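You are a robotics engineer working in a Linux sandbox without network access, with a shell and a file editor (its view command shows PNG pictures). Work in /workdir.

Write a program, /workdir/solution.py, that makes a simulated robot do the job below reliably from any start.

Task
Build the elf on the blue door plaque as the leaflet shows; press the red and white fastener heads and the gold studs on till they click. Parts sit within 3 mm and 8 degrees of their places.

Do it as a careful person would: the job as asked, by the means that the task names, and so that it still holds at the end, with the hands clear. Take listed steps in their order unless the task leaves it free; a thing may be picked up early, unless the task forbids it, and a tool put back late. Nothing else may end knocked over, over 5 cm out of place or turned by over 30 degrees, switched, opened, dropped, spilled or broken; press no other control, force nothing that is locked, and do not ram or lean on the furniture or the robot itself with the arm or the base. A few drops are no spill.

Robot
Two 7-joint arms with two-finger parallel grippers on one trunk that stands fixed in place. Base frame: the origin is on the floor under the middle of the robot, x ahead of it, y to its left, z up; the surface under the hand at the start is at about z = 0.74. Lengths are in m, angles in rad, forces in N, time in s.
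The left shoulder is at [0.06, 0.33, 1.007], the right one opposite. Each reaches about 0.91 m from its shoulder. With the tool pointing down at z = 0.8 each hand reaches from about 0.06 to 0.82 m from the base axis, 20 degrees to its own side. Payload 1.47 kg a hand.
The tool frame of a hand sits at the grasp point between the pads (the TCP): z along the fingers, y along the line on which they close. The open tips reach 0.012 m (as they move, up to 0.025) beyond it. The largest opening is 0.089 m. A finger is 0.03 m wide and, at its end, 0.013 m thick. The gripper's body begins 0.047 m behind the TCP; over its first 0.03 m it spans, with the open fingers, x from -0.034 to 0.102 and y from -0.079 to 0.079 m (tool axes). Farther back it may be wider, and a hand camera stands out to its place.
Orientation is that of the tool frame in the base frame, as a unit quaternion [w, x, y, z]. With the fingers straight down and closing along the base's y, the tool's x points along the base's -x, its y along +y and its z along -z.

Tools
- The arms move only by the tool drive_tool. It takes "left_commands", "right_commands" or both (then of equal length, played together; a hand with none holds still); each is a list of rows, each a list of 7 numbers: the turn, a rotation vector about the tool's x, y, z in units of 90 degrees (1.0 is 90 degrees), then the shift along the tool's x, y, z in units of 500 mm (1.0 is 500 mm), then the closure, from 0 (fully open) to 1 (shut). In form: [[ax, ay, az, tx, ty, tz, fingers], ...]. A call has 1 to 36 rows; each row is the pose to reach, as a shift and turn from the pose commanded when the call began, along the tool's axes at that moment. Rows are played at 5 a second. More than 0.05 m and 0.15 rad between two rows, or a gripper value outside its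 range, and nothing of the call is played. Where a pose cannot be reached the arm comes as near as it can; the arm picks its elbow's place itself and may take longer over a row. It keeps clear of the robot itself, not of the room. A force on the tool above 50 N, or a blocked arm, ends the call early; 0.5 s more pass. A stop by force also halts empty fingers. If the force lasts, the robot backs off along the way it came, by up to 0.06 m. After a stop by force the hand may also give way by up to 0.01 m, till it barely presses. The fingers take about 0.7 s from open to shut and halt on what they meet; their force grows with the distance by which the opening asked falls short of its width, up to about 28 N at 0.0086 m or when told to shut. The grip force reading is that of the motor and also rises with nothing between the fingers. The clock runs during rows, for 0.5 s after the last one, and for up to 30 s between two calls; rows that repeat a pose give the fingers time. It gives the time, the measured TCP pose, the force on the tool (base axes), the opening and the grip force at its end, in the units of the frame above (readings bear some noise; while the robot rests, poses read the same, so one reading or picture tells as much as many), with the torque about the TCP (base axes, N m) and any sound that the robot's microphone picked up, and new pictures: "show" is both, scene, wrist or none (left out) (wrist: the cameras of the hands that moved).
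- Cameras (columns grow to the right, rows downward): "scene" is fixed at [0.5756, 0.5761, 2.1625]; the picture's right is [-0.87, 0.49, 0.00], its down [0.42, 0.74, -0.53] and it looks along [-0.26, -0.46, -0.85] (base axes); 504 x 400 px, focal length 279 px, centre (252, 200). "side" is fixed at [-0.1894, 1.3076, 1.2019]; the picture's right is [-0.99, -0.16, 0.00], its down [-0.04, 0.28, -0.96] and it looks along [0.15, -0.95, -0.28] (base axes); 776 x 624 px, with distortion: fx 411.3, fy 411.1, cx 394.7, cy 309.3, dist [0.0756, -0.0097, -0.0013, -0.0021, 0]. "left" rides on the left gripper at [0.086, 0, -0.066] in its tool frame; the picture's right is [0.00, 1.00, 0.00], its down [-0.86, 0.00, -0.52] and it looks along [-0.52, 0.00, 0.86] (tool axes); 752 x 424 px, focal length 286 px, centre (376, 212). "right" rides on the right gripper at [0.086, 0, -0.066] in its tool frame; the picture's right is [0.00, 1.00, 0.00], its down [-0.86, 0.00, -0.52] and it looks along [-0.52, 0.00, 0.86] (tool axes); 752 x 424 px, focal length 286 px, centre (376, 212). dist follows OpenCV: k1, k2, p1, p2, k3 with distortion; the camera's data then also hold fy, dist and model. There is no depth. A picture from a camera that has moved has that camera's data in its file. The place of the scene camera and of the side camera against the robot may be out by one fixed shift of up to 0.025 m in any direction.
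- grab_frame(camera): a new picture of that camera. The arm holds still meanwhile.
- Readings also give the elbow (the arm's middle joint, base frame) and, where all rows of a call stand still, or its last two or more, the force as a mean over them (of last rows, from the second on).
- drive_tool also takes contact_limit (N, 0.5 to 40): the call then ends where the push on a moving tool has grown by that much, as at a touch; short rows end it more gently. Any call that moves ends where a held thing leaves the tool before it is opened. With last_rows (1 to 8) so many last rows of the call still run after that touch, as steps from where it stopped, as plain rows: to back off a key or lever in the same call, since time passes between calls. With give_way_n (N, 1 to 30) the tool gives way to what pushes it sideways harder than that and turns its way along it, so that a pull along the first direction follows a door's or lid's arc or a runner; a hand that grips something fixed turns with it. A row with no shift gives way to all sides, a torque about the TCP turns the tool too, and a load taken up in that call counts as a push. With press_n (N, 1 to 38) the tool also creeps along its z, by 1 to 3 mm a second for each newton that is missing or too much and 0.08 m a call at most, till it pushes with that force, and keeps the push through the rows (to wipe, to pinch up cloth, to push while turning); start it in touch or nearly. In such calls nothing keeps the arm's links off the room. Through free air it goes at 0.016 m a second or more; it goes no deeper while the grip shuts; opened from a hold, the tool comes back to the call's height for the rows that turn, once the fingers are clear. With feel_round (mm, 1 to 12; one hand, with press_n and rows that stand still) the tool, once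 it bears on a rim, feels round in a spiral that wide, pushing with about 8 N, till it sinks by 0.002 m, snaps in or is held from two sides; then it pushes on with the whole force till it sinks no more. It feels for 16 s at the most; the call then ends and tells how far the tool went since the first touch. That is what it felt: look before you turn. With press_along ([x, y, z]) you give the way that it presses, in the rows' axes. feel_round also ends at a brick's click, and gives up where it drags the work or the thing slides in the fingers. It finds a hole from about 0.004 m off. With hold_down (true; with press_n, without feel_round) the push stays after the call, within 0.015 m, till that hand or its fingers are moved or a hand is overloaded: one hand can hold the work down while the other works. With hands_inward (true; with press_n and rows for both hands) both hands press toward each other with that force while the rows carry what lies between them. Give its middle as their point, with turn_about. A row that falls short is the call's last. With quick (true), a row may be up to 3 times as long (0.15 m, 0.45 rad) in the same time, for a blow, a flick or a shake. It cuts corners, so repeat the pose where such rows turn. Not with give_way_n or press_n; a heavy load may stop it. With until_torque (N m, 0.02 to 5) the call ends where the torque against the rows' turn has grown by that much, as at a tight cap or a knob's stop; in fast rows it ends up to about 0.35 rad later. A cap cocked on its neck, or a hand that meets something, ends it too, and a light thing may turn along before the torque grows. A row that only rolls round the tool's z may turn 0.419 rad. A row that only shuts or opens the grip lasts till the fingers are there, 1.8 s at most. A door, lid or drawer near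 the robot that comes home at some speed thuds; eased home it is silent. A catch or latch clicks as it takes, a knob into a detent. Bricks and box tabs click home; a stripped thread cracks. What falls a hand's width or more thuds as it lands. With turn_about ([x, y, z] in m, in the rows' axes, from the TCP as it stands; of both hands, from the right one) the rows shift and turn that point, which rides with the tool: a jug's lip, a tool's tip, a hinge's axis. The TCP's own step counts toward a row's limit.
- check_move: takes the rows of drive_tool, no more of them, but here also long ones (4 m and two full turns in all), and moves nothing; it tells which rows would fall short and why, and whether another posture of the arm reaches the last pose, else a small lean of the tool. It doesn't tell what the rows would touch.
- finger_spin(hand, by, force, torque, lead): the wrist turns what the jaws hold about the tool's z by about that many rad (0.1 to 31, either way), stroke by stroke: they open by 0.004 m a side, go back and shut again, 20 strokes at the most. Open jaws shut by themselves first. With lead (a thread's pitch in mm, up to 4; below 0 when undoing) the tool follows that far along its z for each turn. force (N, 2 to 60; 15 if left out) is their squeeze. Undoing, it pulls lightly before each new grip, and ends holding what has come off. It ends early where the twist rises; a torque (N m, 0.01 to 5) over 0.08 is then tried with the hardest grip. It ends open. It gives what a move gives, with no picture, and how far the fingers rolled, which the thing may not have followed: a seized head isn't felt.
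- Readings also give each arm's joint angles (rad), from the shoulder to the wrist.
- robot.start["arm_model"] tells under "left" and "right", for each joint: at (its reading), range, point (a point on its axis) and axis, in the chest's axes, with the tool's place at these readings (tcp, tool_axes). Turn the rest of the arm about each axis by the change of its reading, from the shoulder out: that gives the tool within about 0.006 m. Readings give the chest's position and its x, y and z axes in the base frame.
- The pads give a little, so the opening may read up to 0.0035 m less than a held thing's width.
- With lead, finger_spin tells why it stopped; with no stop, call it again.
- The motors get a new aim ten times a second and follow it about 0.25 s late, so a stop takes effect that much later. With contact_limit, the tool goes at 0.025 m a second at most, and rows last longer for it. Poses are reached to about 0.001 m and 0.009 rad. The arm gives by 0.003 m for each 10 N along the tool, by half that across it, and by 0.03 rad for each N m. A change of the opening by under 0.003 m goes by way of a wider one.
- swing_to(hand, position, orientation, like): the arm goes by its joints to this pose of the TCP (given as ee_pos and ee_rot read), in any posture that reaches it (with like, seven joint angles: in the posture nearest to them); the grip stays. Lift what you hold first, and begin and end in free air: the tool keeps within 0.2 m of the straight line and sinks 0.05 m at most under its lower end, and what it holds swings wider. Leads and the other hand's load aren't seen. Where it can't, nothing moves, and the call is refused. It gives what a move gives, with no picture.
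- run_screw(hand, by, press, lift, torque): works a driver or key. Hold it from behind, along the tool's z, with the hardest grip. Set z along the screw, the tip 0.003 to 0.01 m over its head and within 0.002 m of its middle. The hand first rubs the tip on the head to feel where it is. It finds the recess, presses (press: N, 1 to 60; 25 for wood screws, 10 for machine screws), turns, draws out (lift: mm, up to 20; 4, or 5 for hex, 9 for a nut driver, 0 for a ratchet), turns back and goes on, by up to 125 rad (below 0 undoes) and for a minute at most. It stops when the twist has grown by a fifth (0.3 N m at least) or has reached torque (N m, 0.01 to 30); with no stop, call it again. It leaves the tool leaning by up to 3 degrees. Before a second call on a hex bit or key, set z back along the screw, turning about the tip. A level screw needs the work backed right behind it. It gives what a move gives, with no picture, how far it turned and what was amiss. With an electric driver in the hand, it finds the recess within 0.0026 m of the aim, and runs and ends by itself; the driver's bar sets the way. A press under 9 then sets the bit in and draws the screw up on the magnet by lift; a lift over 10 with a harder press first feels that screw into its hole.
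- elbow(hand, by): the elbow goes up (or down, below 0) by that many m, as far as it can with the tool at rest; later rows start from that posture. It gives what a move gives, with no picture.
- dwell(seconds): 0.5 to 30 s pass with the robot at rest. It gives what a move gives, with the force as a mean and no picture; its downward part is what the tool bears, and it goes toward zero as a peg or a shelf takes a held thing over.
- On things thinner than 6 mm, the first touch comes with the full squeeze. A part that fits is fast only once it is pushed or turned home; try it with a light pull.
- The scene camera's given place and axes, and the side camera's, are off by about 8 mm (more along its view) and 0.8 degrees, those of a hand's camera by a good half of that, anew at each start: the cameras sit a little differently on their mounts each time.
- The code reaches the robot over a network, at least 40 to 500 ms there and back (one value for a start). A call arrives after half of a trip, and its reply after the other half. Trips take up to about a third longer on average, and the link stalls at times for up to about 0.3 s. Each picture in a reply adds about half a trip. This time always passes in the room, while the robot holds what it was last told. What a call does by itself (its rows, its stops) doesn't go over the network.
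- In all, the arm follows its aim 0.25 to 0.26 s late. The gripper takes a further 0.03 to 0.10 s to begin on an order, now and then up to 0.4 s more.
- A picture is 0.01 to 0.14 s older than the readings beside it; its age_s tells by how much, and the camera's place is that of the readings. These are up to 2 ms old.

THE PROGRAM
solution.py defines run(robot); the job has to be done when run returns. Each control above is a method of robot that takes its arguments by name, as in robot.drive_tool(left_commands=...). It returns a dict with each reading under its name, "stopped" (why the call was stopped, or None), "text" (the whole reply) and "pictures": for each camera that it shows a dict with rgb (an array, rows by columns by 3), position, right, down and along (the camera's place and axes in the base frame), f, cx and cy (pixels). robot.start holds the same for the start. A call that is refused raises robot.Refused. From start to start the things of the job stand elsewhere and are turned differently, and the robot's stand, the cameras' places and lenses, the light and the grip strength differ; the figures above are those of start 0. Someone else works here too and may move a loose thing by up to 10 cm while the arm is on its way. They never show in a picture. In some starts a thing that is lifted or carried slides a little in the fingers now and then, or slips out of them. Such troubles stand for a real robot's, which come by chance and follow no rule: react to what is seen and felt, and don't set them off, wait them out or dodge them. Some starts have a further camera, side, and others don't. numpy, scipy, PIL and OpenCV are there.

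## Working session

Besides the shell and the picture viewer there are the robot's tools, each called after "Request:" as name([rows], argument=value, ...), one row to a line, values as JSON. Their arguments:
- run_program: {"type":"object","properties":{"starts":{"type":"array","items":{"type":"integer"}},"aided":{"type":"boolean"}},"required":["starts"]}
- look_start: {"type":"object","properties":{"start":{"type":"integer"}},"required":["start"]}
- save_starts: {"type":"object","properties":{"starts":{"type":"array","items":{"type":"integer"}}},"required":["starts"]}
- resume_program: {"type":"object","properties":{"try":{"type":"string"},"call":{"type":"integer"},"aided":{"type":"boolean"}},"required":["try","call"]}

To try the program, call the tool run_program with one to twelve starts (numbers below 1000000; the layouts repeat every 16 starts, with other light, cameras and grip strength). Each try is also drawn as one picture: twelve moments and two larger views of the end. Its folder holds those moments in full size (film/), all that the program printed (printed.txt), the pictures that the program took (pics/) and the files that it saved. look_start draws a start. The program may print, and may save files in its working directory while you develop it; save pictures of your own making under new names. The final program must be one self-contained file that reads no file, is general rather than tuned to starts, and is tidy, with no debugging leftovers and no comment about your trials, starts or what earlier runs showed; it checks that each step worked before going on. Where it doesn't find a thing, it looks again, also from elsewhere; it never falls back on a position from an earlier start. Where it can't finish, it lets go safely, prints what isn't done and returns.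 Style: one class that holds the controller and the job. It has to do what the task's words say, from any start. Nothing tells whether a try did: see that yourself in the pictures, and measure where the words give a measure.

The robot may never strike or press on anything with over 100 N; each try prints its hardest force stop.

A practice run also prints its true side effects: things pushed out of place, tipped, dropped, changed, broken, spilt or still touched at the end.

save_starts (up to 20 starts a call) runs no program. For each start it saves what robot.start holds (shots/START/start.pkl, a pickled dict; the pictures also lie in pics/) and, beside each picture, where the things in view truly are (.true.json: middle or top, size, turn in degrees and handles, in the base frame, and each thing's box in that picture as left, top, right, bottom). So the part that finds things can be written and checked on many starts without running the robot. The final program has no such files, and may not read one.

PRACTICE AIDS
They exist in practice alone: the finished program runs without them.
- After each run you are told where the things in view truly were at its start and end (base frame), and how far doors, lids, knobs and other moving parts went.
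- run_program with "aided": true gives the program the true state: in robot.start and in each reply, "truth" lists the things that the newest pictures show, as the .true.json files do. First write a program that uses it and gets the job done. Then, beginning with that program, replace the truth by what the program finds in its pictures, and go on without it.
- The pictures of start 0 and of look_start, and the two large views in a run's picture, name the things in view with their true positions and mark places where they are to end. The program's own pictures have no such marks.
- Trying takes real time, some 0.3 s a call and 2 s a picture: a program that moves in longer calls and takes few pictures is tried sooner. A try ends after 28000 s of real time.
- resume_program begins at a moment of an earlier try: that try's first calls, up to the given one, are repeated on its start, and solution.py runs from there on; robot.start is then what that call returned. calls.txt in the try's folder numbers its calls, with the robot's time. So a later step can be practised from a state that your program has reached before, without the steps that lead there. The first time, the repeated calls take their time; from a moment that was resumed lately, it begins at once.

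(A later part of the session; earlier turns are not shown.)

```bash
cd /workdir; cat src/25_plan.py
```

```text
# ---------------------------------------------------------------- the leaflet's steps

def peg_tip(name, side):
    return np.array(PEGS[name]) * (side, 1, 1) * MM


def make_steps():
    """The seats on the plaque, grouped by the leaflet's steps.

    slides are how far a thing goes down its pegs; perched tells of a cap that has fallen onto its peg by itself.
    """
    drawings = {drawing.name: drawing for drawing in DRAWINGS}
    sides = ((1, "right"), (-1, "left"))

    def seat(name, shape, place, *slides):
        return Record(name=name, shape=shape, pose=place, slides=slides, done=False, perched=False)

    def link(kind, upper, lower, side, word):
        start, end = peg_tip(upper, side), peg_tip(lower, side)
        place = flat_pose(*(start + end)[:2] / 2, THICK, np.arctan2(end[1] - start[1], end[0] - start[0]))
        return seat(f"{word} {kind}", drawings[kind], place, start[2])

    def cover(name, drawing, pegs, floor=THICK):
        return seat(name, drawing, flat_pose(*drawing.origin, floor + THICK, 0), *(peg[2] * MM - floor for peg in pegs))

    def cap(colour, peg, side, word):
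        place = pose(None, peg_tip(peg, side) + (0, 0, CAP_HEIGHT / 2 - CAP_SOCKET))
        return seat(f"{CAPS[colour].name} at the {word} {peg}", CAPS[colour], place, CAP_SOCKET)

    capped = (("red", "shoulder"), ("red", "hip"), ("white", "elbow"), ("white", "knee"), ("gold", "ankle"))
    return [[link(*joints, *side) for joints in (("thigh", "hip", "knee"), ("sleeve", "shoulder", "elbow"))
             for side in sides],
            [cover("tunic", drawings["tunic"], (PEGS["shoulder"], PEGS["hip"]))],
            [cover(f"{word} {kind}", drawings[kind + (" (mirrored)" if side < 0 else "")], (PEGS[upper], PEGS[lower]))
             for kind, upper, lower in (("boot", "knee", "ankle"), ("hand", "elbow", "wrist")) for side, word in sides],
            [cap(*joint, *side) for joint in capped for side in sides],
            [cover("head", drawings["head"], EYE_PEGS, HEAD_SPACER[2] * MM)]]


def make_fittings():
    """Points that cover the tops of the plaque's pegs and spacers."""
    tips = [peg_tip(name, side) for name in PEGS for side in (-1, 1)] + list(np.array(EYE_PEGS) * MM)
    middle, half, height = (np.array(value) * MM for value in HEAD_SPACER)
    return np.vstack([face(circle(tip[:2], PEG_RADIUS), tip[2]) for tip in tips] + [face(box(middle, half), height)]
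                     + [face(circle(peg_tip(name, side)[:2], radius * MM), THICK)
                        for name, radius in SPACERS.items() for side in (-1, 1)])


FITTINGS = make_fittings()


# ---------------------------------------------------------------- grips

def bundle(grips):
    """Grips as arrays: the tool's pose, the width, how far the pads overlap the thing's side, and a cost."""
    tools, widths, overlaps, costs = map(np.array, zip(*grips))
    return Record(tools=tools, widths=widths, overlaps=overlaps, costs=costs)


def edge_grips(outline, top, depths, pivot):
    """Grips where the pads meet opposite edges of an outline squarely; those far from the pivot cost more."""
    outline, grips = along_outline(outline, 0.2 * MM), []
    for yaw in np.arange(0, 360, 10) * DEG:
        # along points to the camera's side of the tool, across is the line on which the fingers close.
        along, across = -heading(yaw), heading(yaw + np.pi / 2)
        places = np.arange((outline @ along).min(), (outline @ along).max(), MM)
        slices = abs(outline @ along - places[:, None]) < 0.6 * MM
        high, low = (side * np.where(slices, side * outline @ across, -1).max(1) for side in (1, -1))
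        slant = np.maximum(*(abs(np.gradient(cv2.blur(edge, (1, 3))[:, 0], MM)) for edge in (high, low)))
        square = (slant < 0.22) & (high - low < FULL_OPENING - 4 * FINGER_GAP) & (high - low > 8 * MM)
        for tilt, depth in product(np.array((-20, 0, 15, 30, 45, 55, 65)) * DEG, depths):
            turn, way = tool_turn(yaw, tilt), -1 if tilt < 0 else 1
            for corner in np.arange(places[0] - 0.03, places[-1] + 0.03, (6 if tilt == 0 else 1.5) * MM):
                # How far the part's top edge lies inside the pad's rim, with the pad's lowest corner at this place.
                from_end = depth * np.cos(tilt) - (places - corner) * np.sin(tilt)
                from_side = way * (depth * np.sin(tilt) + (places - corner) * np.cos(tilt))
                inside = np.minimum(from_end, PAD_HALF - abs(from_side - PAD_HALF))
                if not (held := square & (inside > 1.7 * MM)).any():
                    continue
                far, near = high[inside > 0].max(), low[inside > 0].min()
                if not (held := held & (high - low > far - near - 0.4 * MM)).any():
                    continue
                tip = np.r_[corner * along + (far + near) / 2 * across, top - depth]
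                tool = pose(turn, tip - turn @ (-way * PAD_HALF, 0, tip_depth(far - near)))
                costs = (abs(places - pivot @ along) / 0.03 + 3 * slant + 0.8 * np.clip(3.5 - inside / MM, 0, None)
                         + abs(from_side - PAD_HALF) / 0.05)
                grips.append((tool, far - near, depth, costs[held].min() + 0.8 * abs(tilt - 10 * DEG)))
    return grips


def part_grips(drawing):
    """Tool poses in a flat part's frame: on its knob, if it has one, and on its edges."""
    knob = drawing.knob
    if not knob:
        return edge_grips(drawing.outline, 0, (4.4 * MM, 3 * MM), np.zeros(2))
    return (edge_grips(knob.outline, knob.height, knob.height - np.array((3.5, 5)) * MM, drawing.middle)
            + [(*grip, cost + 3) for *grip, cost in edge_grips(drawing.outline, 0, (4.4 * MM,), drawing.middle)])


def cap_grips():
    """Tool poses in a cap's frame where the pads hold its straight side, from any way, or else its two ends."""
    side = np.c_[np.zeros(14), np.zeros(14), np.linspace(-5.25, 1.25, 14) * MM]
    tip, grips = tip_depth(2 * CAP_RADIUS), []
    asides = np.array((-11, -9, -7, -4, 0, 4, 7, 9, 11)) * MM
    for tilt, aside, depth in product(np.arange(-180, 180, 10) * DEG, asides, np.arange(-1, 10) * MM):
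        turn = tool_turn(0, tilt)
        tool = pose(turn, -turn @ (aside, 0, tip - depth))
        # The pads must reach past the cap's axis to both sides, or they would squeeze it out.
        points = apply(inv(tool), side + np.array([-2 * MM, 2 * MM])[:, None, None] * (1, 0, 0))
        overlap = 0.5 * MM * ((abs(points[..., 0]) < PAD_HALF) & (points[..., 2] < tip)).all(0).sum()
        if overlap >= 2.5 * MM:
            grips.append((tool, 2 * CAP_RADIUS, overlap, 0.4 * max(5.5 * MM - overlap, 0) / MM + abs(aside) / 0.05
                          + 0.4 * abs(np.sin(tilt - 5 * DEG))))
    for way, aside, depth in product((-1, 1), asides, np.array((3, 4.5, 6)) * MM):
        turn = np.array([(0, way, 0), (0, 0, way), (1, 0, 0)]).T
        tool = pose(turn, -turn @ (aside, 0, tip_depth(CAP_HEIGHT) - depth))
        grips.append((tool, CAP_HEIGHT, depth + MM, 4 - 0.4 * depth / MM + abs(aside) / 0.02))
    return grips


def ball_grips():
    """Tool poses round a point where the pads hold a cap at that point whichever way it lies."""
    tip, grips = tip_depth(2 * CAP_RADIUS), []
    asides, depths = np.array((-13, -11, -8, 0, 8, 11, 13)) * MM, np.array((-3, -1.5, 0.5, 2, 4)) * MM
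    for tilt, roll, aside, depth in product(np.arange(-30, 61, 10), (0, -15, 15), asides, depths):
        turn = tool_turn(0, tilt * DEG, roll * DEG)
        grips.append((pose(turn, -turn @ (aside, 0, tip - depth)), 2 * CAP_RADIUS + MM, max(depth, MM) + 2.5 * MM,
                      4 - min(depth, 3 * depth, PAD_HALF - abs(aside)) / MM + abs(roll) / 15))
    return grips


def press_poses():
    """Tool poses in a cap's frame where the ends of the shut fingers bear on its dome."""
    back = tip_depth(0) + CAP_HEIGHT / 2 + 0.5 * MM
    return [(pose(tool_turn(0, tilt * DEG)) @ pose(None, (aside * MM, 0, -back)), 0, 0, (abs(tilt) + abs(aside)) / 10)
            for tilt in range(-10, 41, 10) for aside in (-9, 0, 9)]


BALL = Record(flat=False, grips=bundle(ball_grips()))
PRESS = Record(flat=False, grips=bundle(press_poses()))


def grips_of(shape):
    shape.grips = shape.grips or bundle(part_grips(shape) if shape.flat else cap_grips())
    return shape.grips


def alike(shape, at):
    """The poses in which a thing looks just as it does at this one."""
    count = 24 if not shape.flat else 2 if shape.symmetric else 1
    return [at @ flat_pose(0, 0, 0, 2 * np.pi * turn / count) for turn in range(count)]


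# ---------------------------------------------------------------- room for the hand

# Points on a finger, as its x, its distance out from the pad and its distance back from the tip.
FINGER_CORNERS = np.array([(x, y, 0) for x in (-15, 15) for y in (1, 16.5)]) * MM
FINGER_SKIN = np.array([(x, y, 0) for x in range(-15, 16, 3) for y in (1, 5, 9, 13, 16.5)]
                       + [(x, y, back) for x in (-15, 15) for back in (3, 7, 12, 17, 22, 27, 32, 37)
                          for y in np.linspace(2, 16.5 + 0.35 * back, 6)]
                       + [(x, 16.5 + 0.35 * back, back) for x in (-9, -3, 3, 9) for back in (7, 14, 22)]) * MM
GRIPPER_SKIN = np.array([(x, y, z) for y in np.linspace(-79, 79, 9)
                         for x, z in ((-34, -47), (0, -47), (34, -47), (68, -47), (102, -47), (-34, -77))]
                        + [(118, y, -80) for y in (-25, 0, 25)]
                        + [(*rim, z) for rim in circle((0, 0), 55, 8) for z in (-130, -200)]) * MM


def make_relief(grid, ground, plaque, leaflet, things):
    """How high the table and all on it stand, also widened by several margins."""
    ground = ground.copy()
    fill(ground, cells(grid, apply(plaque, box((0, 0), PLAQUE_HALF))), PLAQUE_Z)
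    heights = np.maximum(ground, leaflet_height(leaflet, grid.xy), dtype=np.float32)
    points = np.vstack([apply(plaque, FITTINGS)] + [apply(thing.pose, thing.shape.top) for thing in things])
    np.maximum.at(heights, cell_index(grid, points), points[:, 2])
    return Record(grid=grid, ground=ground, plaque=plaque, taken=cv2.dilate(np.uint8(heights > ground), disc(6)) > 0,
                  widened=[cv2.dilate(heights, kernel) for kernel in (disc(1), disc(2), disc(4), np.ones((25, 25)))])


def finger_points(tools, widths, skin):
    local = np.stack(np.broadcast_arrays(skin[:, 0], widths[:, None] / 2 + skin[:, 1],
                                         tip_depth(widths)[:, None] - skin[:, 2]), -1)
    return np.concatenate([local, local * (1, -1, 1)], 1) @ tools[:, :3, :3].transpose(0, 2, 1) + tools[:, None, :3, 3]


def crowding(relief, tools, widths, skin):
    """How tight it is for the hand at these poses: 0 with room all round, infinite where it would collide."""
    points = finger_points(tools, widths, skin)
    index = cell_index(relief.grid, points)
    close, near, wide = ((heights[index] - points[..., 2]).max(1) / MM for heights in relief.widened[:3])
    cost = np.where(close > 0.8, np.inf, 2 * np.clip(close + 0.7, 0, None) + 2.5 * (near > 0.8) + 0.7 * (wide > 0.8))
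    if skin is FINGER_SKIN:
        points = GRIPPER_SKIN @ tools[:, :3, :3].transpose(0, 2, 1) + tools[:, None, :3, 3]
        body = (relief.widened[3][cell_index(relief.grid, points)] - points[..., 2]).max(1) / MM
        cost += np.where(body > -4, np.inf, np.clip(body + 12, 0, None) / 8)
    return cost


def hold_costs(relief, grips, places):
    """For each hand and grip, the cost of holding a thing at the best of these places, and that place's number."""
    best, which = np.full((2, len(grips.tools)), np.inf), np.zeros((2, len(grips.tools)), int)
    for number, place in enumerate(places):
        tools = place.pose @ grips.tools
        index = np.flatnonzero((tools[:, 2, 2] < -0.4) & (abs(tools[:, 2, 1]) < 0.55))
        for skin in (FINGER_CORNERS, FINGER_SKIN):
            cost = crowding(relief, tools[index], grips.widths[index], skin)
            index, cost = index[cost < np.inf], cost[cost < np.inf]
        if place.seat:
            # The camera tells the place of the thing in the hand less well the flatter it looks at it.
            cost += 0.4 / unit(tools[index, :3, :3] @ (FINGER_TIPS - CAMERA_PLACE))[:, 2] ** 2 - 0.4
            # A part that is held far from its holes turns in the fingers when the pegs rub.
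            cost += ((grips.tools[index, :2, :3] @ FINGER_TIPS + grips.tools[index, :2, 3]) ** 2).sum(1) / 0.035 ** 2
        loads = np.array([strain(hand, tools[index]) for hand in SIDE])
        cost = np.where(loads < 1, cost + 2 * loads ** 2 + place.cost, np.inf)
        which[:, index] = np.where(cost < best[:, index], number, which[:, index])
        best[:, index] = np.minimum(cost, best[:, index])
    return best, which


# ---------------------------------------------------------------- planning a move

REGRIP_COST = 3.0


def seat_places(plaque, seats):
    """Where a thing may be let go on these seats: a flat part may also be left to slide the last bit by itself."""
    return [Record(pose=raised(plaque @ at, lift * MM), cost=0.35 * lift * seat.shape.flat, seat=seat, aim=at,
                   lift=lift * MM)
            for seat in seats for at in alike(seat.shape, seat.pose)
            for lift in ((0.5, 2.5, 5) if seat.shape.flat else (-0.3,))]


def free_places(relief, shape):
    """Some poses, well apart, in which a thing could be laid down on the plaque or next to it."""
    spots = ground_grid(relief.plaque[:3, 3], (0.13, 0.26), 0.015).xy.reshape(-1, 2)
    footprint = shape.top[::7, :2] - shape.middle if shape.flat else face(circle((0, 0), 0.024), 0)[::7, :2]
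    places = []
    for yaw in np.arange(0, 180 if shape.flat and shape.symmetric else 360, 30) * DEG:
        turn = flat_pose(0, 0, 0, yaw)
        index = cell_index(relief.grid, spots[:, None] + apply(turn, footprint)[:, :2])
        levels = relief.ground[index]
        costs = np.ptp(levels, axis=1) / (4 * MM if shape.flat else 0.1 * MM) + (levels.max(1) < PLAQUE_Z - MM) * 3.0
        costs = np.where(relief.taken[index].any(1) | (costs > (4 if shape.flat else 1)), np.inf, costs)
        for _ in range(5):
            number = np.argmin(costs + np.linalg.norm(spots - (0.55, 0), axis=1))
            if costs[number] < np.inf:
                at = moved(turn @ pose(None, (*-shape.middle, 0)), (*spots[number], levels[number].max()))
                places.append(Record(pose=at, cost=costs[number]))
                costs[np.linalg.norm(spots - spots[number], axis=1) < 0.07] = np.inf
    return places


def toppling_places(relief, back):
    """Poses in which a face-down part stands on its edge, past upright, and falls face up onto a free place."""
    places = []
    for place, way in product(free_places(relief, back.front)[::2], heading(np.arange(0, 360, 40) * DEG)):
        lying = place.pose @ nudge((0, 0, 0, 0, np.pi, 0))
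        foot = min(apply(lying, back.outline), key=lambda point: point[:2] @ way)
        for lean, drop, cost in ((60, 2, 0), (70, 2, 0.8), (60, 14, 1.2), (70, 14, 2)):
            at = nudge((*foot, *lean * DEG * way[::-1] * (1, -1), 0)) @ moved(lying, -foot)
            places.append(Record(pose=raised(at, drop * MM), cost=0.3 * place.cost + cost, seat=None))
    return places


def rests_for(relief, shape, flips):
    """Ways to lay a thing down for a new grip: each has the poses to let go in and those to take it up from."""
    def laid(place, slope, drop, cost):
        at = place.pose @ cap_pose((0, 0, 0), 0, slope * DEG)
        at = raised(at, place.pose[2, 3] - underside(shape, at) + drop * MM)
        return [Record(pose=at @ flat_pose(0, 0, 0, spin), cost=place.cost + cost, seat=None)
                for spin in ((0, np.pi) if not shape.flat or shape.symmetric else (0,))]

    rests = []
    for place in free_places(relief, shape):
        # A cap that is let go at a slant falls onto its base, or onto its side.
        standing = [(0, 0.3, 0)] + [(0, 2.0, 1)] * shape.flat + [(15, 0.5, 0.5), (15, 2.5, 1.2)] * flips
        lying = [(90, 0.5, 0), (105, 0.5, 0.3), (105, 2.5, 1.0)]
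        for ways in [standing] + [lying] * flips:
            rests.append(Record(down=[way for values in ways for way in laid(place, *values)],
                                up=laid(place, ways[0][0], 0, 0)))
    return rests


def plan_move(relief, thing, goals, failures, most=3):
    """The hand, grip and place for the next move of a thing toward one of the goals, with up to so many regrips."""
    grips = grips_of(thing.shape)
    sources = [Record(pose=at, cost=0.0, seat=None) for at in alike(thing.shape, thing.pose)]
    first, source = hold_costs(relief, grips, sources)
    tools = np.array([place.pose for place in sources])[source] @ grips.tools
    for failure in failures:
        first += 3 * ((np.linalg.norm(tools[..., :3, 3] - failure.tool[:3, 3], axis=-1) < 0.02)
                      & (abs(tools[..., :3, 1] @ failure.tool[:3, 1]) > 0.9))
    onward, which = hold_costs(relief, grips, goals)
    places = list(goals)
    if most and (first + grips.costs + onward).min() > REGRIP_COST + 2 and first.min() < np.inf:
        rests = rests_for(relief, thing.shape, not thing.shape.flat and bool(slope_of(thing.pose) > np.pi / 4))
        for rest in rests:
            rest.take, rest.lay = hold_costs(relief, grips, rest.up)[0], hold_costs(relief, grips, rest.down)
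            rest.number = len(places)
            places += rest.down
        for _ in range(most):
            for rest, value in [(rest, (rest.take + grips.costs + onward).min()) for rest in rests]:
                cost = rest.lay[0] + REGRIP_COST + value
                which, onward = np.where(cost < onward, rest.number + rest.lay[1], which), np.minimum(cost, onward)
    costs = first + grips.costs + onward
    hand, grip = np.unravel_index(costs.argmin(), costs.shape)
    width = grips.widths[grip]
    bounds = (width - 3.5 * MM, width + 3.5 * MM) if thing.shape.flat else (width - 1.4 * MM, 2 * CAP_RADIUS + 1.4 * MM)
    return Record(cost=costs.min(), hand=list(SIDE)[hand], grip=grips.tools[grip], overlap=grips.overlaps[grip],
                  width=width, bounds=bounds, source=sources[source[hand, grip]].pose, place=places[which[hand, grip]])


def plan_rescue(relief, cap, failures):
    """A move that lifts a cap out of a tight spot with no heed of its axis and lays it down in the open."""
    goals = [Record(pose=raised(place.pose, CAP_RADIUS), cost=place.cost, seat=None)
             for place in free_places(relief, cap.shape)]
    move = plan_move(relief, Record(shape=BALL, pose=pose(None, place_of(cap))), goals, failures, 0)
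    turn = inv(move.source) @ cap.pose
    move.grip, move.source, move.place.pose = inv(turn) @ move.grip, cap.pose, move.place.pose @ turn
    move.bounds = (9 * MM, 2 * CAP_RADIUS + 3.5 * MM)
    return move


def plan_press(relief, seat):
    """The hand and the tool's pose to bear on the cap on this seat, with room to go deeper should there be none."""
    places = [Record(pose=raised(at, -3 * MM), cost=0.0, seat=None) for at in alike(PRESS, seat)]
    costs, which = hold_costs(relief, PRESS.grips, places)
    if costs.min() == np.inf:
        raise RuntimeError("there is no room to press on the cap")
    hand, number = np.unravel_index((costs + PRESS.grips.costs).argmin(), costs.shape)
    return list(SIDE)[hand], raised(places[which[hand, number]].pose, 3 * MM) @ PRESS.grips.tools[number]
```

```bash
cd /workdir; cat src/45_job.py
```

```text
    # ------------------------------------------------------------ keeping track of the things

    def open_seats(self):
        return [seat for seat in chain(*self.steps) if not seat.done]

    def seated(self):
        return [Record(shape=seat.shape, pose=self.plaque @ seat.pose) for seat in chain(*self.steps)
                if seat.done or seat.perched]

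    def relief(self, without=None):
        things = self.seated() + [thing for thing in self.loose if thing is not without]
        return make_relief(self.grid, self.ground, self.plaque, self.leaflet, things)

    def survey(self):
        """Set up both hands' cameras and map the table."""
        views = [self.view_from(hand, self.robot.start["pictures"][hand]) for hand in SIDE if self.plaque is None]
        for hand in SIDE:
            self.raise_elbow(hand)
        self.plaque, views, turn = self.find_plaque(views), [], next(self.turns) / 2
        for hand in SIDE:
            views += self.calibrate(hand, turn)
            views += [self.look_at(hand, self.plaque[:3, 3] + (x, SIDE[hand] * y, 0), 0.28) for x, y in SURVEY_SPOTS]
        self.last_place = self.plaque[:3, 3]
        self.leaflet = find_leaflet(views, self.plaque)
        self.grid = ground_grid(self.last_place + (0.09, 0, 0), (0.42, 0.72), MM)
        self.ground = np.full(self.grid.shape, TABLE_Z, np.float32)
        for board in find_boards(views, self.plaque):
            fill(self.ground, cells(self.grid, board), BOARD_Z)
        self.update(views, self.last_place + (0.03, 0, 0), TABLE_HALF)
        return True

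    def update(self, views, middle, half):
        """Take what these pictures show for all that lies loose in a stretch of the table."""
        def within(thing):
            return (abs(place_of(thing) - middle)[:2] < half).all() and any(shows(view, thing) for view in views)

        plaque = refine_plaque(views[0], self.plaque)
        for seat in takewhile(lambda seat: not seat.shape.flat, self.open_seats()):
            if all(sees(view, apply(self.plaque, seat.pose[:3, 3]), 0.7) for view in views):
                seat.perched = cap_on_peg(views, seat.shape, plaque @ seat.pose)
        seated, others = self.seated(), [thing for thing in self.loose if thing.shape.flat and not within(thing)]
        parts = [fit for thing in self.loose if thing.shape.flat and within(thing) and (fit := confirm(views, thing))]
        seats = [seat for seat in self.open_seats() if seat.shape.flat]
        parts += find_parts(views, lacking(seats, parts), middle, half, seated + others + parts)
        missing = lacking(seats, others + parts)
        parts += surest(find_strays(views[-2:], missing, middle, np.min(half), seated + others + parts), missing)
        caps = find_caps(views, middle, half + 0.012, others + parts, seated, self.plaque, self.leaflet)
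        self.loose = [thing for thing in self.loose if not within(thing)
                      and (thing.shape.flat or all(distance(thing, cap) > 0.011 for cap in caps))] + parts + caps
        patch = ground_grid(self.grid.xy[cell_index(self.grid, middle)], half, MM)
        foam, shown = find_foam(views, patch, seated + others + parts + caps)
        index = cell_index(self.grid, patch.xy[shown])
        on_board = self.ground[index] > TABLE_Z + MM
        self.ground[index] = np.where(on_board, np.where(foam[shown], FOAM_Z, BOARD_Z), TABLE_Z)

    def note_miss(self, thing, tool=np.eye(4)):
        self.failures.append(Record(place=place_of(thing), tool=tool))

    def misses(self, thing):
        """How often the hands have failed to take a thing where it lies."""
        return sum(same_spot(failure.place, thing) for failure in self.failures)

    def candidates(self, seats):
        """The loose things that could go on these seats; of each shape only the surest, as many as are needed."""
        things = sorted((thing for thing in self.loose if self.misses(thing) < 4),
                        key=lambda thing: 0.15 * self.misses(thing) - thing.score)
        return [thing for number, thing in enumerate(things)
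                if count_of(thing.shape, things[:number]) < count_of(thing.shape, seats)]

    def look_round(self, place, turn=0.0):
        views = self.look_closely(nearer_hand(place), place, 0.24, turn)
        self.track_plaque(views)
        self.update(views, place, 0.13)

    def search(self, seats):
        """Look over the table, each time from other sides, till something for these seats turns up."""
        turn = next(self.turns)
        spots = [self.plaque[:3, 3] + (x, y, 0) for x in (-0.11, 0.11) for y in (-0.42, -0.21, 0, 0.21, 0.42)]
        for spot in [self.last_place] + sorted(spots, key=lambda spot: np.linalg.norm(spot - self.last_place)):
            self.look_round(spot, turn)
            if self.candidates(seats) or any(seat.perched for seat in seats):
                return
        self.failures.clear()
        raise RuntimeError(f"no {seats[0].shape.name} is to be seen")

    def inspect(self, hand, thing):
        """Look closely at a loose thing and at what lies round it."""
        self.last_place = place_of(thing)
        turn, farther = ((0, 0), (0.9, 0.02), (-0.9, 0.04), (1.6, 0.06))[self.misses(thing) % 4]
        away = ((0.21 if thing.shape.knob else 0.16) + farther) if thing.shape.flat else 0.16
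        # A part that leans is looked at from the side of its face.
        aside = 0.07 * thing.shape.flat * thing.pose[:3, 2] * (1, 1, 0)
        views = self.look_closely(hand, self.last_place + aside, away, turn)
        self.update(views, self.last_place, 0.1)
        near = [other for other in self.loose if other.shape is thing.shape and distance(other, thing) < 0.02]
        nearest = min(near, key=lambda other: distance(other, thing), default=thing)
        found = confirm(views, nearest, self.relief(nearest))
        self.loose = [other for other in self.loose if other is not nearest]
        if not found or any(covers(other, place_of(found)) for other in self.seated() if not other.shape.flat):
            self.note_miss(thing)
            raise RuntimeError(f"the {thing.shape.name} isn't where it was")
        found.views, found.score = views, max(found.score, nearest.score)
        self.loose = [other for other in self.loose if distance(other, found) > 8 * MM] + [found]
        return found

    # ------------------------------------------------------------ handling one thing

    def load_of(self, hand):
        return self.load if self.load and self.load.hand == hand else None

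    def check_load(self, hand):
        load = self.load_of(hand)
        if load and self.width(hand) < 0.5 * load.width:
            self.load, self.last_place = None, np.r_[self.tool(hand)[:2, 3], PLAQUE_Z]
            raise RuntimeError(f"the {load.shape.name} slipped out of the fingers")

    def tool_for(self, at):
        """The tool's pose that brings the load to this pose."""
        return at @ inv(self.load.pose)

    def reach_down(self, hand, thing, move):
        """Bring the open fingers down on both sides of a thing. Gives the thing's pose and the way back up."""
        self.park(OTHER[hand])
        self.travel(hand, raised(move.source @ move.grip, 0.055), move.width + 2 * FINGER_GAP)
        source = last_check(self.look(hand), thing, move.source)
        if source is None:
            raise RuntimeError(f"the {thing.shape.name} has moved")
        target = source @ move.grip
        up = unit((0, 0, 1) - target[:3, 1] * target[2, 1])
        if self.ease(hand, moved(target, 0.012 * up), step=0.01, contact_limit=4, rest=0):
            self.ease(hand, target, step=2.5 * MM, contact_limit=3)
        if self.tool(hand)[2, 3] - target[2, 3] > min(move.overlap - 1.8 * MM, 2.5 * MM):
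            raise RuntimeError(f"the fingers don't get down beside the {thing.shape.name}")
        return source, up

    def pick_up(self, thing, move):
        hand, shape = move.hand, thing.shape
        self.note_miss(thing, move.source @ move.grip)
        source, up = self.reach_down(hand, thing, move)
        # A light squeeze comes first, so that fingers which miss the thing's sides don't wedge themselves over it.
        for opening in (move.width - (5 if shape.flat else 3) * MM, 0):
            self.set_opening(hand, opening)
            if self.clicked() or not move.bounds[0] < self.width(hand) < move.bounds[1]:
                self.set_opening(hand, max(self.width(hand), move.width) + 2 * FINGER_GAP)
                raise RuntimeError(f"the fingers have no proper hold of the {shape.name}")
        held = inv(self.tool(hand)) @ source
        held[1, 3] = inv(move.grip)[1, 3]
        self.load = Record(hand=hand, shape=shape, pose=held, width=self.width(hand), source=source)
        if not self.move(hand, moved(self.tool(hand), 0.012 * up), step=4 * MM, rest=0, contact_limit=10):
            self.check_load(hand)
            self.let_go()
            raise RuntimeError(f"the {shape.name} doesn't come up")
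        self.loose = [other for other in self.loose if other is not thing]
        self.rise(hand)
        self.check_load(hand)
        self.failures = [failure for failure in self.failures if not same_spot(failure.place, thing)]

    def let_go(self):
        hand, self.load = self.load.hand, None
        self.set_opening(hand, self.width(hand) + 2 * FINGER_GAP)
        self.rise(hand)

    def lower(self, at):
        """Bring the load to this pose, or till it touches down."""
        hand = self.load.hand
        self.travel(hand, self.tool_for(at))
        if self.ease(hand, self.tool_for(raised(at, 8 * MM)), step=0.01, contact_limit=4, rest=0):
            self.ease(hand, self.tool_for(at), step=2.5 * MM, contact_limit=3)
        self.check_load(hand)

    def lay_down(self, at):
        """Lay the load down loose; gives it as a loose thing."""
        self.lower(at)
        self.loose.append(Record(shape=self.load.shape, pose=self.tool(self.load.hand) @ self.load.pose, score=1.0))
        self.let_go()
        return self.loose[-1]

    def topple(self, at):
        """Stand a face-down part on its edge, let it fall over, and look where it has come to lie."""
        self.lower(at)
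        hand, self.load, self.last_place = self.load.hand, None, np.r_[at[:2, 3], PLAQUE_Z]
        self.set_opening(hand, FULL_OPENING)
        self.move(hand, raised(self.tool(hand), 0.06), step=0.015)
        self.look_round(self.last_place)

    def line_up(self, place, offset):
        """Hold the load just over its pegs, as one picture shows it and the plaque. Gives the pose it has to reach."""
        hand = self.load.hand
        self.travel(hand, self.tool_for(self.plaque @ place.aim))
        view = self.look(hand)
        self.track_plaque([view])
        self.load.pose = inv(view.tool) @ measure_load(view, self.load)
        aim = moved(refine_plaque(view, self.plaque) @ place.aim, unit(view.tool[:3, :2].T * (1, 1, 0)).T @ offset)
        over = self.tool_for(raised(aim, max(place.seat.slides) + 2 * MM))
        self.ease(hand, clear_of_table(over, self.load), over, step=5 * MM, contact_limit=6)
        return aim

    def height_over(self, aim):
        self.check_load(self.load.hand)
        return (self.tool(self.load.hand) @ self.load.pose)[2, 3] - aim[2, 3]

    def slide_down(self, aim, place):
        """Push a flat part down its pegs; where it catches on their tips, the next push gives way more softly."""
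        hand = self.load.hand
        arrived = self.ease(hand, self.tool_for(raised(aim, place.lift)), step=2 * MM, contact_limit=6, give_way_n=2)
        for _ in range(2):
            if not arrived and (left := self.height_over(aim) - place.lift) > 1.5 * MM:
                arrived = self.ease(hand, raised(self.tool(hand), -left), step=MM, contact_limit=6, give_way_n=1)
        return self.height_over(aim) < min(max(place.seat.slides) - 3 * MM, 6.3 * MM)

    def press_on(self, aim):
        hand = self.load.hand
        for limit in (6, 12):
            deeper = raised(self.tool(hand), -self.height_over(aim) - limit * ARM_GIVE - MM)
            self.ease(hand, deeper, step=MM, contact_limit=limit, give_way_n=1)
            if self.clicked():
                return True
            if self.height_over(aim) > CAP_SOCKET - 2 * MM:
                break
        if self.height_over(aim) < 1.5 * MM:
            # It may be fast all the same, and the hand would then lift the plaque by it.
            self.last_place = aim[:3, 3]
            self.let_go()
            raise RuntimeError("a cap went down its peg with no click")
        return False

    def press_home(self, seat):
        """Press on a cap that has fallen onto its peg. One that has clicked before bears the push at its seat."""
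        seat.perched, at = False, self.plaque @ seat.pose
        hand, bearing = plan_press(self.relief(), at)
        self.last_place = at[:3, 3]
        self.park(OTHER[hand])
        self.travel(hand, raised(bearing, 0.02), 0)
        self.ease(hand, raised(bearing, 6 * MM), step=5 * MM, contact_limit=4)
        self.ease(hand, raised(bearing, -7 * MM), step=MM, contact_limit=10)
        seat.done = self.clicked() or abs(self.tool(hand)[2, 3] - bearing[2, 3]) < 2.3 * MM
        self.rise(hand)
        if not seat.done:
            raise RuntimeError(f"the {seat.name} doesn't press home")

    def put_on(self, place):
        """Bring the load down the pegs of its seat; a cap is pressed on till it clicks."""
        seat, load = place.seat, self.load
        for offset in np.array(OFFSETS) * MM:
            aim = self.line_up(place, offset)
            if self.slide_down(aim, place) if seat.shape.flat else self.press_on(aim):
                seat.done, filled = True, Record(shape=seat.shape, pose=aim)
                self.loose = [thing for thing in self.loose if not covers(filled, place_of(thing))]
                return self.let_go()
            # The load has come down on a peg's tip, and that tells how high it sits in the hand.
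            error = min((self.height_over(aim) - slide + 0.4 * MM for slide in seat.slides), key=abs)
            if 0.6 * MM < abs(error) < 4 * MM:
                load.pose = inv(self.tool(load.hand)) @ raised(self.tool(load.hand) @ load.pose, -error)
        raise RuntimeError(f"the {seat.name} doesn't go on")

    def plan(self, thing, seats, most=3):
        relief, own = self.relief(thing), [seat for seat in seats if seat.shape is thing.shape and not seat.perched]
        goals = toppling_places(relief, thing.shape) if thing.shape.face_down else seat_places(self.plaque, own)
        move = plan_move(relief, thing, goals, self.failures, most)
        if most and not thing.shape.flat and (move.cost == np.inf or self.misses(thing) % 3 == 2):
            rescue = plan_rescue(relief, thing, self.failures)
            return rescue if rescue.cost < np.inf else move
        return move

    def fit_one(self, seats):
        """Bring the thing that is easiest to take onto one of these seats, with regrips where they are needed."""
        # What has fallen onto the plaque comes first, since it may be in the others' way.
        move, thing = min(((self.plan(thing, seats, 0), thing) for thing in self.candidates(seats)),
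                          key=lambda option: min(option[0].cost, 9) + 3 * self.misses(option[1])
                          - 10 * on_plaque(self.plaque, place_of(option[1])))
        hand = move.hand if move.cost < np.inf else nearer_hand(place_of(thing))
        for _ in range(6):
            thing = self.inspect(hand, thing)
            move = self.plan(thing, seats)
            if move.cost == np.inf:
                self.note_miss(thing)
                raise RuntimeError(f"there is no way to take the {thing.shape.name} to its seat")
            self.pick_up(thing, move)
            if move.place.seat:
                return self.put_on(move.place)
            if thing.shape.face_down and slope_of(move.place.pose) > np.pi / 2:
                return self.topple(move.place.pose)
            thing, hand = self.lay_down(move.place.pose), move.hand
        raise RuntimeError(f"the {thing.shape.name} doesn't come to lie as it should")

    def put_aside(self):
        """Lay the load on a free place or, if the arm doesn't get to one, on what is right under it."""
        load, relief = self.load, self.relief()
        places = [place for rest in rests_for(relief, load.shape, False) for place in rest.down]
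        costs, which = hold_costs(relief, bundle([(inv(load.pose), load.width, 0, 0)]), places)
        side = list(SIDE).index(load.hand)
        try:
            self.lay_down(places[which[side, 0]].pose if costs[side, 0] < np.inf else load.source)
        finally:
            if self.load:
                tool = self.tool(load.hand)
                self.last_place = np.r_[tool[:2, 3], PLAQUE_Z]
                self.ease(load.hand, raised(tool, TABLE_Z - tool[2, 3]), step=5 * MM, contact_limit=3)
                self.let_go()

    def recover(self):
        """After trouble: lay down what is still held, or else get clear and look at the place anew."""
        if self.load:
            self.put_aside()
        else:
            for hand in SIDE:
                self.rise(hand)
            self.look_round(self.last_place)

    # ------------------------------------------------------------ the job

    def check_seats(self, seats):
        """See whether the flat parts sit on these seats; those that don't, seen from two sides, count as open again."""
        doubted = [seat for seat in seats if seat.shape.flat]
        for turn in (0.0, 0.7):
            if not doubted:
                return
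            middle = apply(self.plaque, np.mean([apply(seat.pose, seat.shape.middle) for seat in doubted], 0))
            views = self.look_closely(nearer_hand(middle), middle, 0.23, turn)
            self.track_plaque(views)
            plaque = refine_plaque(views[0], self.plaque)
            doubted = [seat for seat in doubted if not sits(views, seat.shape, plaque @ seat.pose)]
        for seat in doubted:
            print(f"The {seat.name} doesn't sit as it should.")
            seat.done = False
            self.loose.append(Record(shape=seat.shape, pose=plaque @ seat.pose, score=1.0))
        self.update(views, middle, 0.16)

    def advance(self, seats):
        """Fill one more of the seats of a step. Tells whether all are filled and have been found to be."""
        waiting = [seat for seat in seats if not seat.done]
        if perched := [seat for seat in waiting if seat.perched]:
            self.press_home(perched[0])
        elif self.candidates(waiting):
            self.fit_one(waiting)
        elif waiting:
            self.search(waiting)
        if all(seat.done for seat in seats):
            self.check_seats(seats)
        return all(seat.done for seat in seats)

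    def clear_hands(self):
        if self.load:
            self.put_aside()
        for hand in SIDE:
            self.park(hand)
        return True

    def persist(self, task, tries, *arguments):
        """Repeat a task till it tells of success, and recover from trouble in between. Tells whether it succeeded."""
        troubled = False
        for _ in range(tries):
            try:
                if troubled and self.grid:
                    self.recover()
                troubled = False
                if task(*arguments):
                    return True
            except (RuntimeError, self.robot.Refused) as trouble:
                print(f"Trouble: {trouble}.")
                troubled = True
        return False

    def build(self):
        if self.persist(self.survey, 3):
            for seats in self.steps:
                if not self.persist(self.advance, 3 * len(seats) + 16, seats):
                    break
        if not self.persist(self.clear_hands, 3):
            print("The hands aren't clear.")
        missing = [seat.name for seat in self.open_seats()]
        print(f"Not done: {', '.join(missing)}." if missing else "The elf is built.")
```

```bash
cd /workdir; cat src/40_controller.py src/50_run.py; cat exp/gs.py; cat exp/t2.py; cat build.py
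```

```text
# ---------------------------------------------------------------- the robot and its job

class ElfBuilder:
    """Drives both arms and builds the elf. A step that goes wrong raises RuntimeError and is then tried anew."""

    def __init__(self, robot):
        self.robot = robot
        self.reply = robot.start
        self.opening = {hand: FULL_OPENING for hand in SIDE}
        self.mount = {hand: np.eye(4) for hand in SIDE}
        self.shift = {hand: np.zeros(3) for hand in SIDE}
        self.gain = {hand: np.ones(3, np.float32) for hand in SIDE}
        self.parked = set()
        self.plaque = self.leaflet = self.grid = self.ground = None
        self.steps = make_steps()
        self.loose = []
        self.load = None
        self.failures = []
        self.last_place = None
        self.turns = cycle((0.0, 0.8, -0.8))

    # ------------------------------------------------------------ moving

    def tool(self, hand):
        """The tool's measured pose, in the frame of the left arm's readings."""
        w, x, y, z = self.reply[hand + "_ee_rot"]
        return pose(Rotation.from_quat((x, y, z, w)).as_matrix(), self.reply[hand + "_ee_pos"] + self.shift[hand])

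    def width(self, hand):
        return self.reply[hand + "_gripper_width"]

    def clicked(self):
        return "snap" in self.reply["text"]

    def drive(self, hand, poses, opening=None, **options):
        """Play these poses as rows. Tells whether the arm went all the way."""
        if opening is not None:
            self.opening[hand] = opening
        closure = float(np.clip(1 - self.opening[hand] / FULL_OPENING, 0, 1))
        start = self.tool(hand)
        for first in range(0, len(poses), 20):
            batch = poses[first:first + 20]
            rows = [row_for(start, target, closure) for target in batch]
            self.reply = self.robot.drive_tool(**{hand + "_commands": rows}, **options)
            if self.reply["stopped"] or "out of reach" in self.reply["text"]:
                return False
            start = batch[-1]
        return True

    def move(self, hand, *targets, opening=None, step=0.045, rest=1, **options):
        poses = path(hand, (self.tool(hand),) + targets, step)
        return self.drive(hand, poses + poses[-1:] * rest, opening, **options)

    def ease(self, hand, *targets, step, **options):
        """A short move under force control, which also lands closer to its aim than a plain one."""
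        return self.move(hand, *targets, step=step, **{"give_way_n": 15, **options})

    def set_opening(self, hand, opening):
        self.drive(hand, [self.tool(hand)] * 2, opening)

    def joints(self, hand):
        return np.array(self.reply[hand + "_joint angles"])

    def at_ease(self, hand):
        return ((EASY_JOINTS[0] < self.joints(hand)) & (self.joints(hand) < EASY_JOINTS[1])).all()

    def swing(self, hand, tool):
        """Swing to this pose in the posture with the elbow up, from which no joint's end is near; False if it can't."""
        arm, joints = arm_shape(hand, tool), self.joints(hand)
        like = np.array([-SIDE[hand] * arm.bearing, 0.2, 0, joints[3], 0, abs(arm.bend), SIDE[hand] * arm.twist])
        x, y, z, w = Rotation.from_matrix(tool[:3, :3]).as_quat()
        try:
            self.reply = self.robot.swing_to(hand=hand, position=(tool[:3, 3] - self.shift[hand]).tolist(),
                                             orientation=[w, x, y, z], like=like.tolist())
        except self.robot.Refused:
            return False
        return True

    def raise_elbow(self, hand):
        """Change to the posture with the elbow up, in place if that can be done, or else at the parking place."""
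        tool = self.tool(hand)
        self.move(hand, raised(tool, max(SWING_Z - tool[2, 3], 0)))
        if not self.swing(hand, self.tool(hand)):
            # A flipped wrist swings back in little room only while the tool points outward.
            pointing = parking(hand, 25 * DEG)
            self.head_for(hand, pointing)
            self.swing(hand, pointing @ pose(None, (0.07, 0, 0.07)))

    def rise(self, hand):
        """Go straight up till the hand and its load are clear of all that lies on the table."""
        tool = self.tool(hand)
        clear = clear_of_table(tool, self.load_of(hand))
        if clear[2, 3] - tool[2, 3] > 2 * MM:
            self.move(hand, clear, step=0.015, rest=0)

    def head_for(self, hand, target, opening=None):
        """Set off through free air for a pose. Tells whether the arm got there."""
        self.check_load(hand)
        poses = route(hand, self.tool(hand), target, self.load_of(hand), self.leaflet)
        arrived = self.drive(hand, poses + poses[-1:] * 2, opening)
        self.check_load(hand)
        if self.reply["stopped"]:
            raise RuntimeError(f"the {hand} arm was stopped on its way")
        return arrived

    def travel(self, hand, target, opening=None):
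        """Go through free air to a pose, or to just above it if it is too low to be reached that way."""
        self.parked.discard(hand)
        self.rise(hand)
        for attempt in range(4):
            if self.head_for(hand, target, opening) and (attempt or self.at_ease(hand)):
                return
            self.raise_elbow(hand)
        raise RuntimeError(f"the {hand} arm doesn't get to its place")

    def park(self, hand):
        if hand not in self.parked:
            self.travel(hand, parking(hand))
            self.parked.add(hand)

    # ------------------------------------------------------------ looking

    def view_from(self, hand, picture):
        axes = Rotation.from_matrix(np.stack([picture[name] for name in ("right", "down", "along")], 1)).as_matrix()
        given = pose(axes, picture["position"] + self.shift[hand])
        view = Record(hand=hand, rgb=picture["rgb"] * self.gain[hand], f=picture["f"], given=given,
                      centre=np.array([picture["cx"], picture["cy"]]) - 0.5, camera=given @ self.mount[hand],
                      tool=self.tool(hand), opening=self.width(hand))
        view.free = free_mask(view)
        return view

    def look(self, hand):
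        return self.view_from(hand, self.robot.grab_frame(camera=hand)["pictures"][hand])

    def look_from(self, hand, tool):
        self.park(OTHER[hand])
        self.travel(hand, tool, FULL_OPENING)
        return self.look(hand)

    def look_at(self, hand, target, distance, turn=0.0, tilt=CAMERA_SLANT):
        return self.look_from(hand, camera_pose(hand, target, distance, turn, tilt))

    def look_closely(self, hand, target, distance, turn=0.0):
        """Two pictures of a spot, from left and right of it."""
        tool = camera_pose(hand, target, distance, turn, 18 * DEG, 6 * DEG)
        return [self.look_from(hand, moved(tool, side * 0.05 * tool[:3, 1])) for side in (-1, 1)]

    def find_plaque(self, views):
        """The plaque's pose, from these pictures or else from new ones."""
        fresh = (self.look_at(hand, np.array([x, y, PLAQUE_Z]), 0.32) for x, y in PLAQUE_SEARCH for hand in SIDE)
        for view in chain(views, fresh):
            seen = plaque_from_flakes(view)
            if seen:
                return lying_flat(seen.pose)
        raise RuntimeError("the plaque isn't to be seen")

    def track_plaque(self, views):
        """Follow the plaque if these pictures show that it has been shifted."""
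        for view in views:
            if seen := plaque_from_flakes(view, self.plaque) or plaque_from_flakes(view):
                corners, found = box((0, 0), PLAQUE_HALF), lying_flat(seen.pose)
                away = np.linalg.norm(apply(found, seen.points.mean(0)) - view.camera[:3, 3])
                if abs(apply(found, corners) - apply(self.plaque, corners)).max() > 4 * MM * max(away / 0.24, 1) ** 2:
                    self.plaque = found
                return

    def calibrate(self, hand, turn):
        """Find on the plaque how the hand's camera sits on its mount and renders colours, and the arm's offset."""
        views = [self.look_at(hand, self.plaque[:3, 3], distance, turn + more, tilt * DEG)
                 for distance, more, tilt in CALIBRATION_VIEWS]
        self.mount[hand], plaque = find_mount(views)
        if hand == "left":
            self.plaque = plaque
        shift = self.plaque[:3, 3] - plaque[:3, 3]
        if np.linalg.norm(shift) > 6 * MM:
            raise RuntimeError("the hands' cameras don't see the plaque in the same place")
        spots = apply(plaque, circle((0, -0.005), 0.012, 8))
        gain = np.float32(PLAQUE_BLUE / np.median([sample(view.rgb, project(view, spots)) for view in views], (0, 1)))
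        self.shift[hand] += shift
        self.gain[hand] *= gain
        for view in views:
            view.rgb, view.camera = view.rgb * gain, moved(view.camera, shift)
        return views


def run(robot):
    ElfBuilder(robot).build()
import re,glob,collections,sys
R=collections.defaultdict(lambda:collections.Counter()); rows=[]
for f in sorted(glob.glob('runs/02[1-9]*/log.txt')+glob.glob('runs/03*/log.txt')):
    cur=None
    def end(o):
        global cur
        if cur and cur['sq']: cur['o']=o; rows.append(cur)
        cur=None
    for l in open(f):
        m=re.search(r'PLAN (.*?) (left|right) ([\d.inf]+) w ([\d.]+) ov ([\d.]+) \[(.*?)\] -> (.*)\[(.*?)\] *(lift.*)?$',l)
        if m:
            end('ok'); a=[float(x) for x in m[6].split()]; b=[float(x) for x in m[8].split()]
            cur=dict(f=f[5:-8],k=m[1].replace(' (mirrored)',''),w=float(m[4]),ov=float(m[5]),src=a,t=b[1],sq=[],held=None)
        elif cur:
            if m:=re.search(r'squeeze ([\d.]+) -> (-?[\d.]+) F (\d+) dt \S+ dz (\S+) .*\[(.*)\]$',l): cur['sq'].append((float(m[2]),float(m[4]),float(m[5].split()[2])))
            elif m:=re.search(r'held w ([\d.]+)',l): cur['held']=float(m[1])
            elif 'DROP' in l: end('ok')
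            elif 'no proper hold' in l: end('moved' if cur['sq'] and cur['sq'][0][0]<cur['w']-4.6 else 'nohold')
            elif 'slipped' in l: end('slip')
            elif '>>>' in l: end('other' if 'Trouble' in l else 'ok')
    end('ok')
if __name__=='__main__':
  for r in rows:
    flat='head' not in r['k'].split()[1:] and 'stud' not in r['k']
    R[(r['k'] if flat else 'cap',round(r['w']) if flat else 0,round(r['ov']) if flat else 0)][r['o']]+=1
  for k in sorted(R):
    if sum(R[k].values())>2 or R[k]['ok']<sum(R[k].values()): print(k,dict(R[k]))
  for r in rows:
    if r['o'] in('nohold','slip') and r['k'] in('boot','thigh','hand','sleeve'): print(r['f'],r['k'],r['w'],r['ov'],'t',r['t'],r['src'],r['o'],r['sq'][:2],r['held'])
exec(open('exp/lib.py').read())
S,st,grid,g,loose=world('028_start200')
seats=list(chain(*make_steps())); done=[Record(shape=x.shape,pose=st.plaque@x.pose) for x in seats if x.shape.flat and x.name!='head']
rel=make_relief(grid,g,st.plaque,st.leaflet,done); sh=CAPS['red']; G=grips_of(sh)
for P in ((.8706,-.0663,.7455),(.8804,-.0634,.7455),(.885,-.0575,.7455)):
    T=np.array([a@G.tools for a in alike(sh,pose(None,P))]).reshape(-1,4,4); W=np.tile(G.widths,24); ov=np.tile(G.overlaps,24)
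    ok=(T[:,2,2]<-.4)&(abs(T[:,2,1])<.55); T,W,ov=T[ok],W[ok],ov[ok]
    L=np.min([strain(h,T) for h in SIDE],0); c0=crowding(rel,T,W,FINGER_CORNERS); 
    pts=finger_points(T,W,FINGER_SKIN); cf=(rel.widened[0][cell_index(grid,pts)]-pts[...,2]).max(1)/MM
    c1=crowding(rel,T,W,FINGER_SKIN)
    print(P,len(T),'reach',(L<1).sum(),'corners',((L<1)&(c0<np.inf)).sum(),'skin',((L<1)&(cf<.8)).sum(),'all',((L<1)&(c1<np.inf)).sum())
    k=np.flatnonzero(c1<np.inf); k=k[np.argsort(L[k])[:4]]; print([(tool_angles(T[i])[:2].round(2)/DEG,round(L[i],2),ov[i]*1e3) for i in k])
    k=np.flatnonzero((L<1)&(c0<np.inf)); k=k[np.argsort(cf[k])[:4]]; print([(tool_angles(T[i])[:2]/DEG,round(L[i],2),round(cf[i],1)) for i in k])
    m=plan_move(rel,Record(shape=sh,pose=pose(None,P)),seat_places(st.plaque,[x for x in seats if x.shape is sh]),[],3); print(m.cost)
"""python3 build.py [experiment.py] -> solution.py"""
import sys,glob
s=''.join(open(f).read() for f in sorted(glob.glob('/workdir/src/*.py')))
for f in sys.argv[1:]: s+='\n\n'+open(f).read()
open('/workdir/solution.py','w').write(s); compile(s,'s','exec'); print(len(s.split('\n')),'lines')
```

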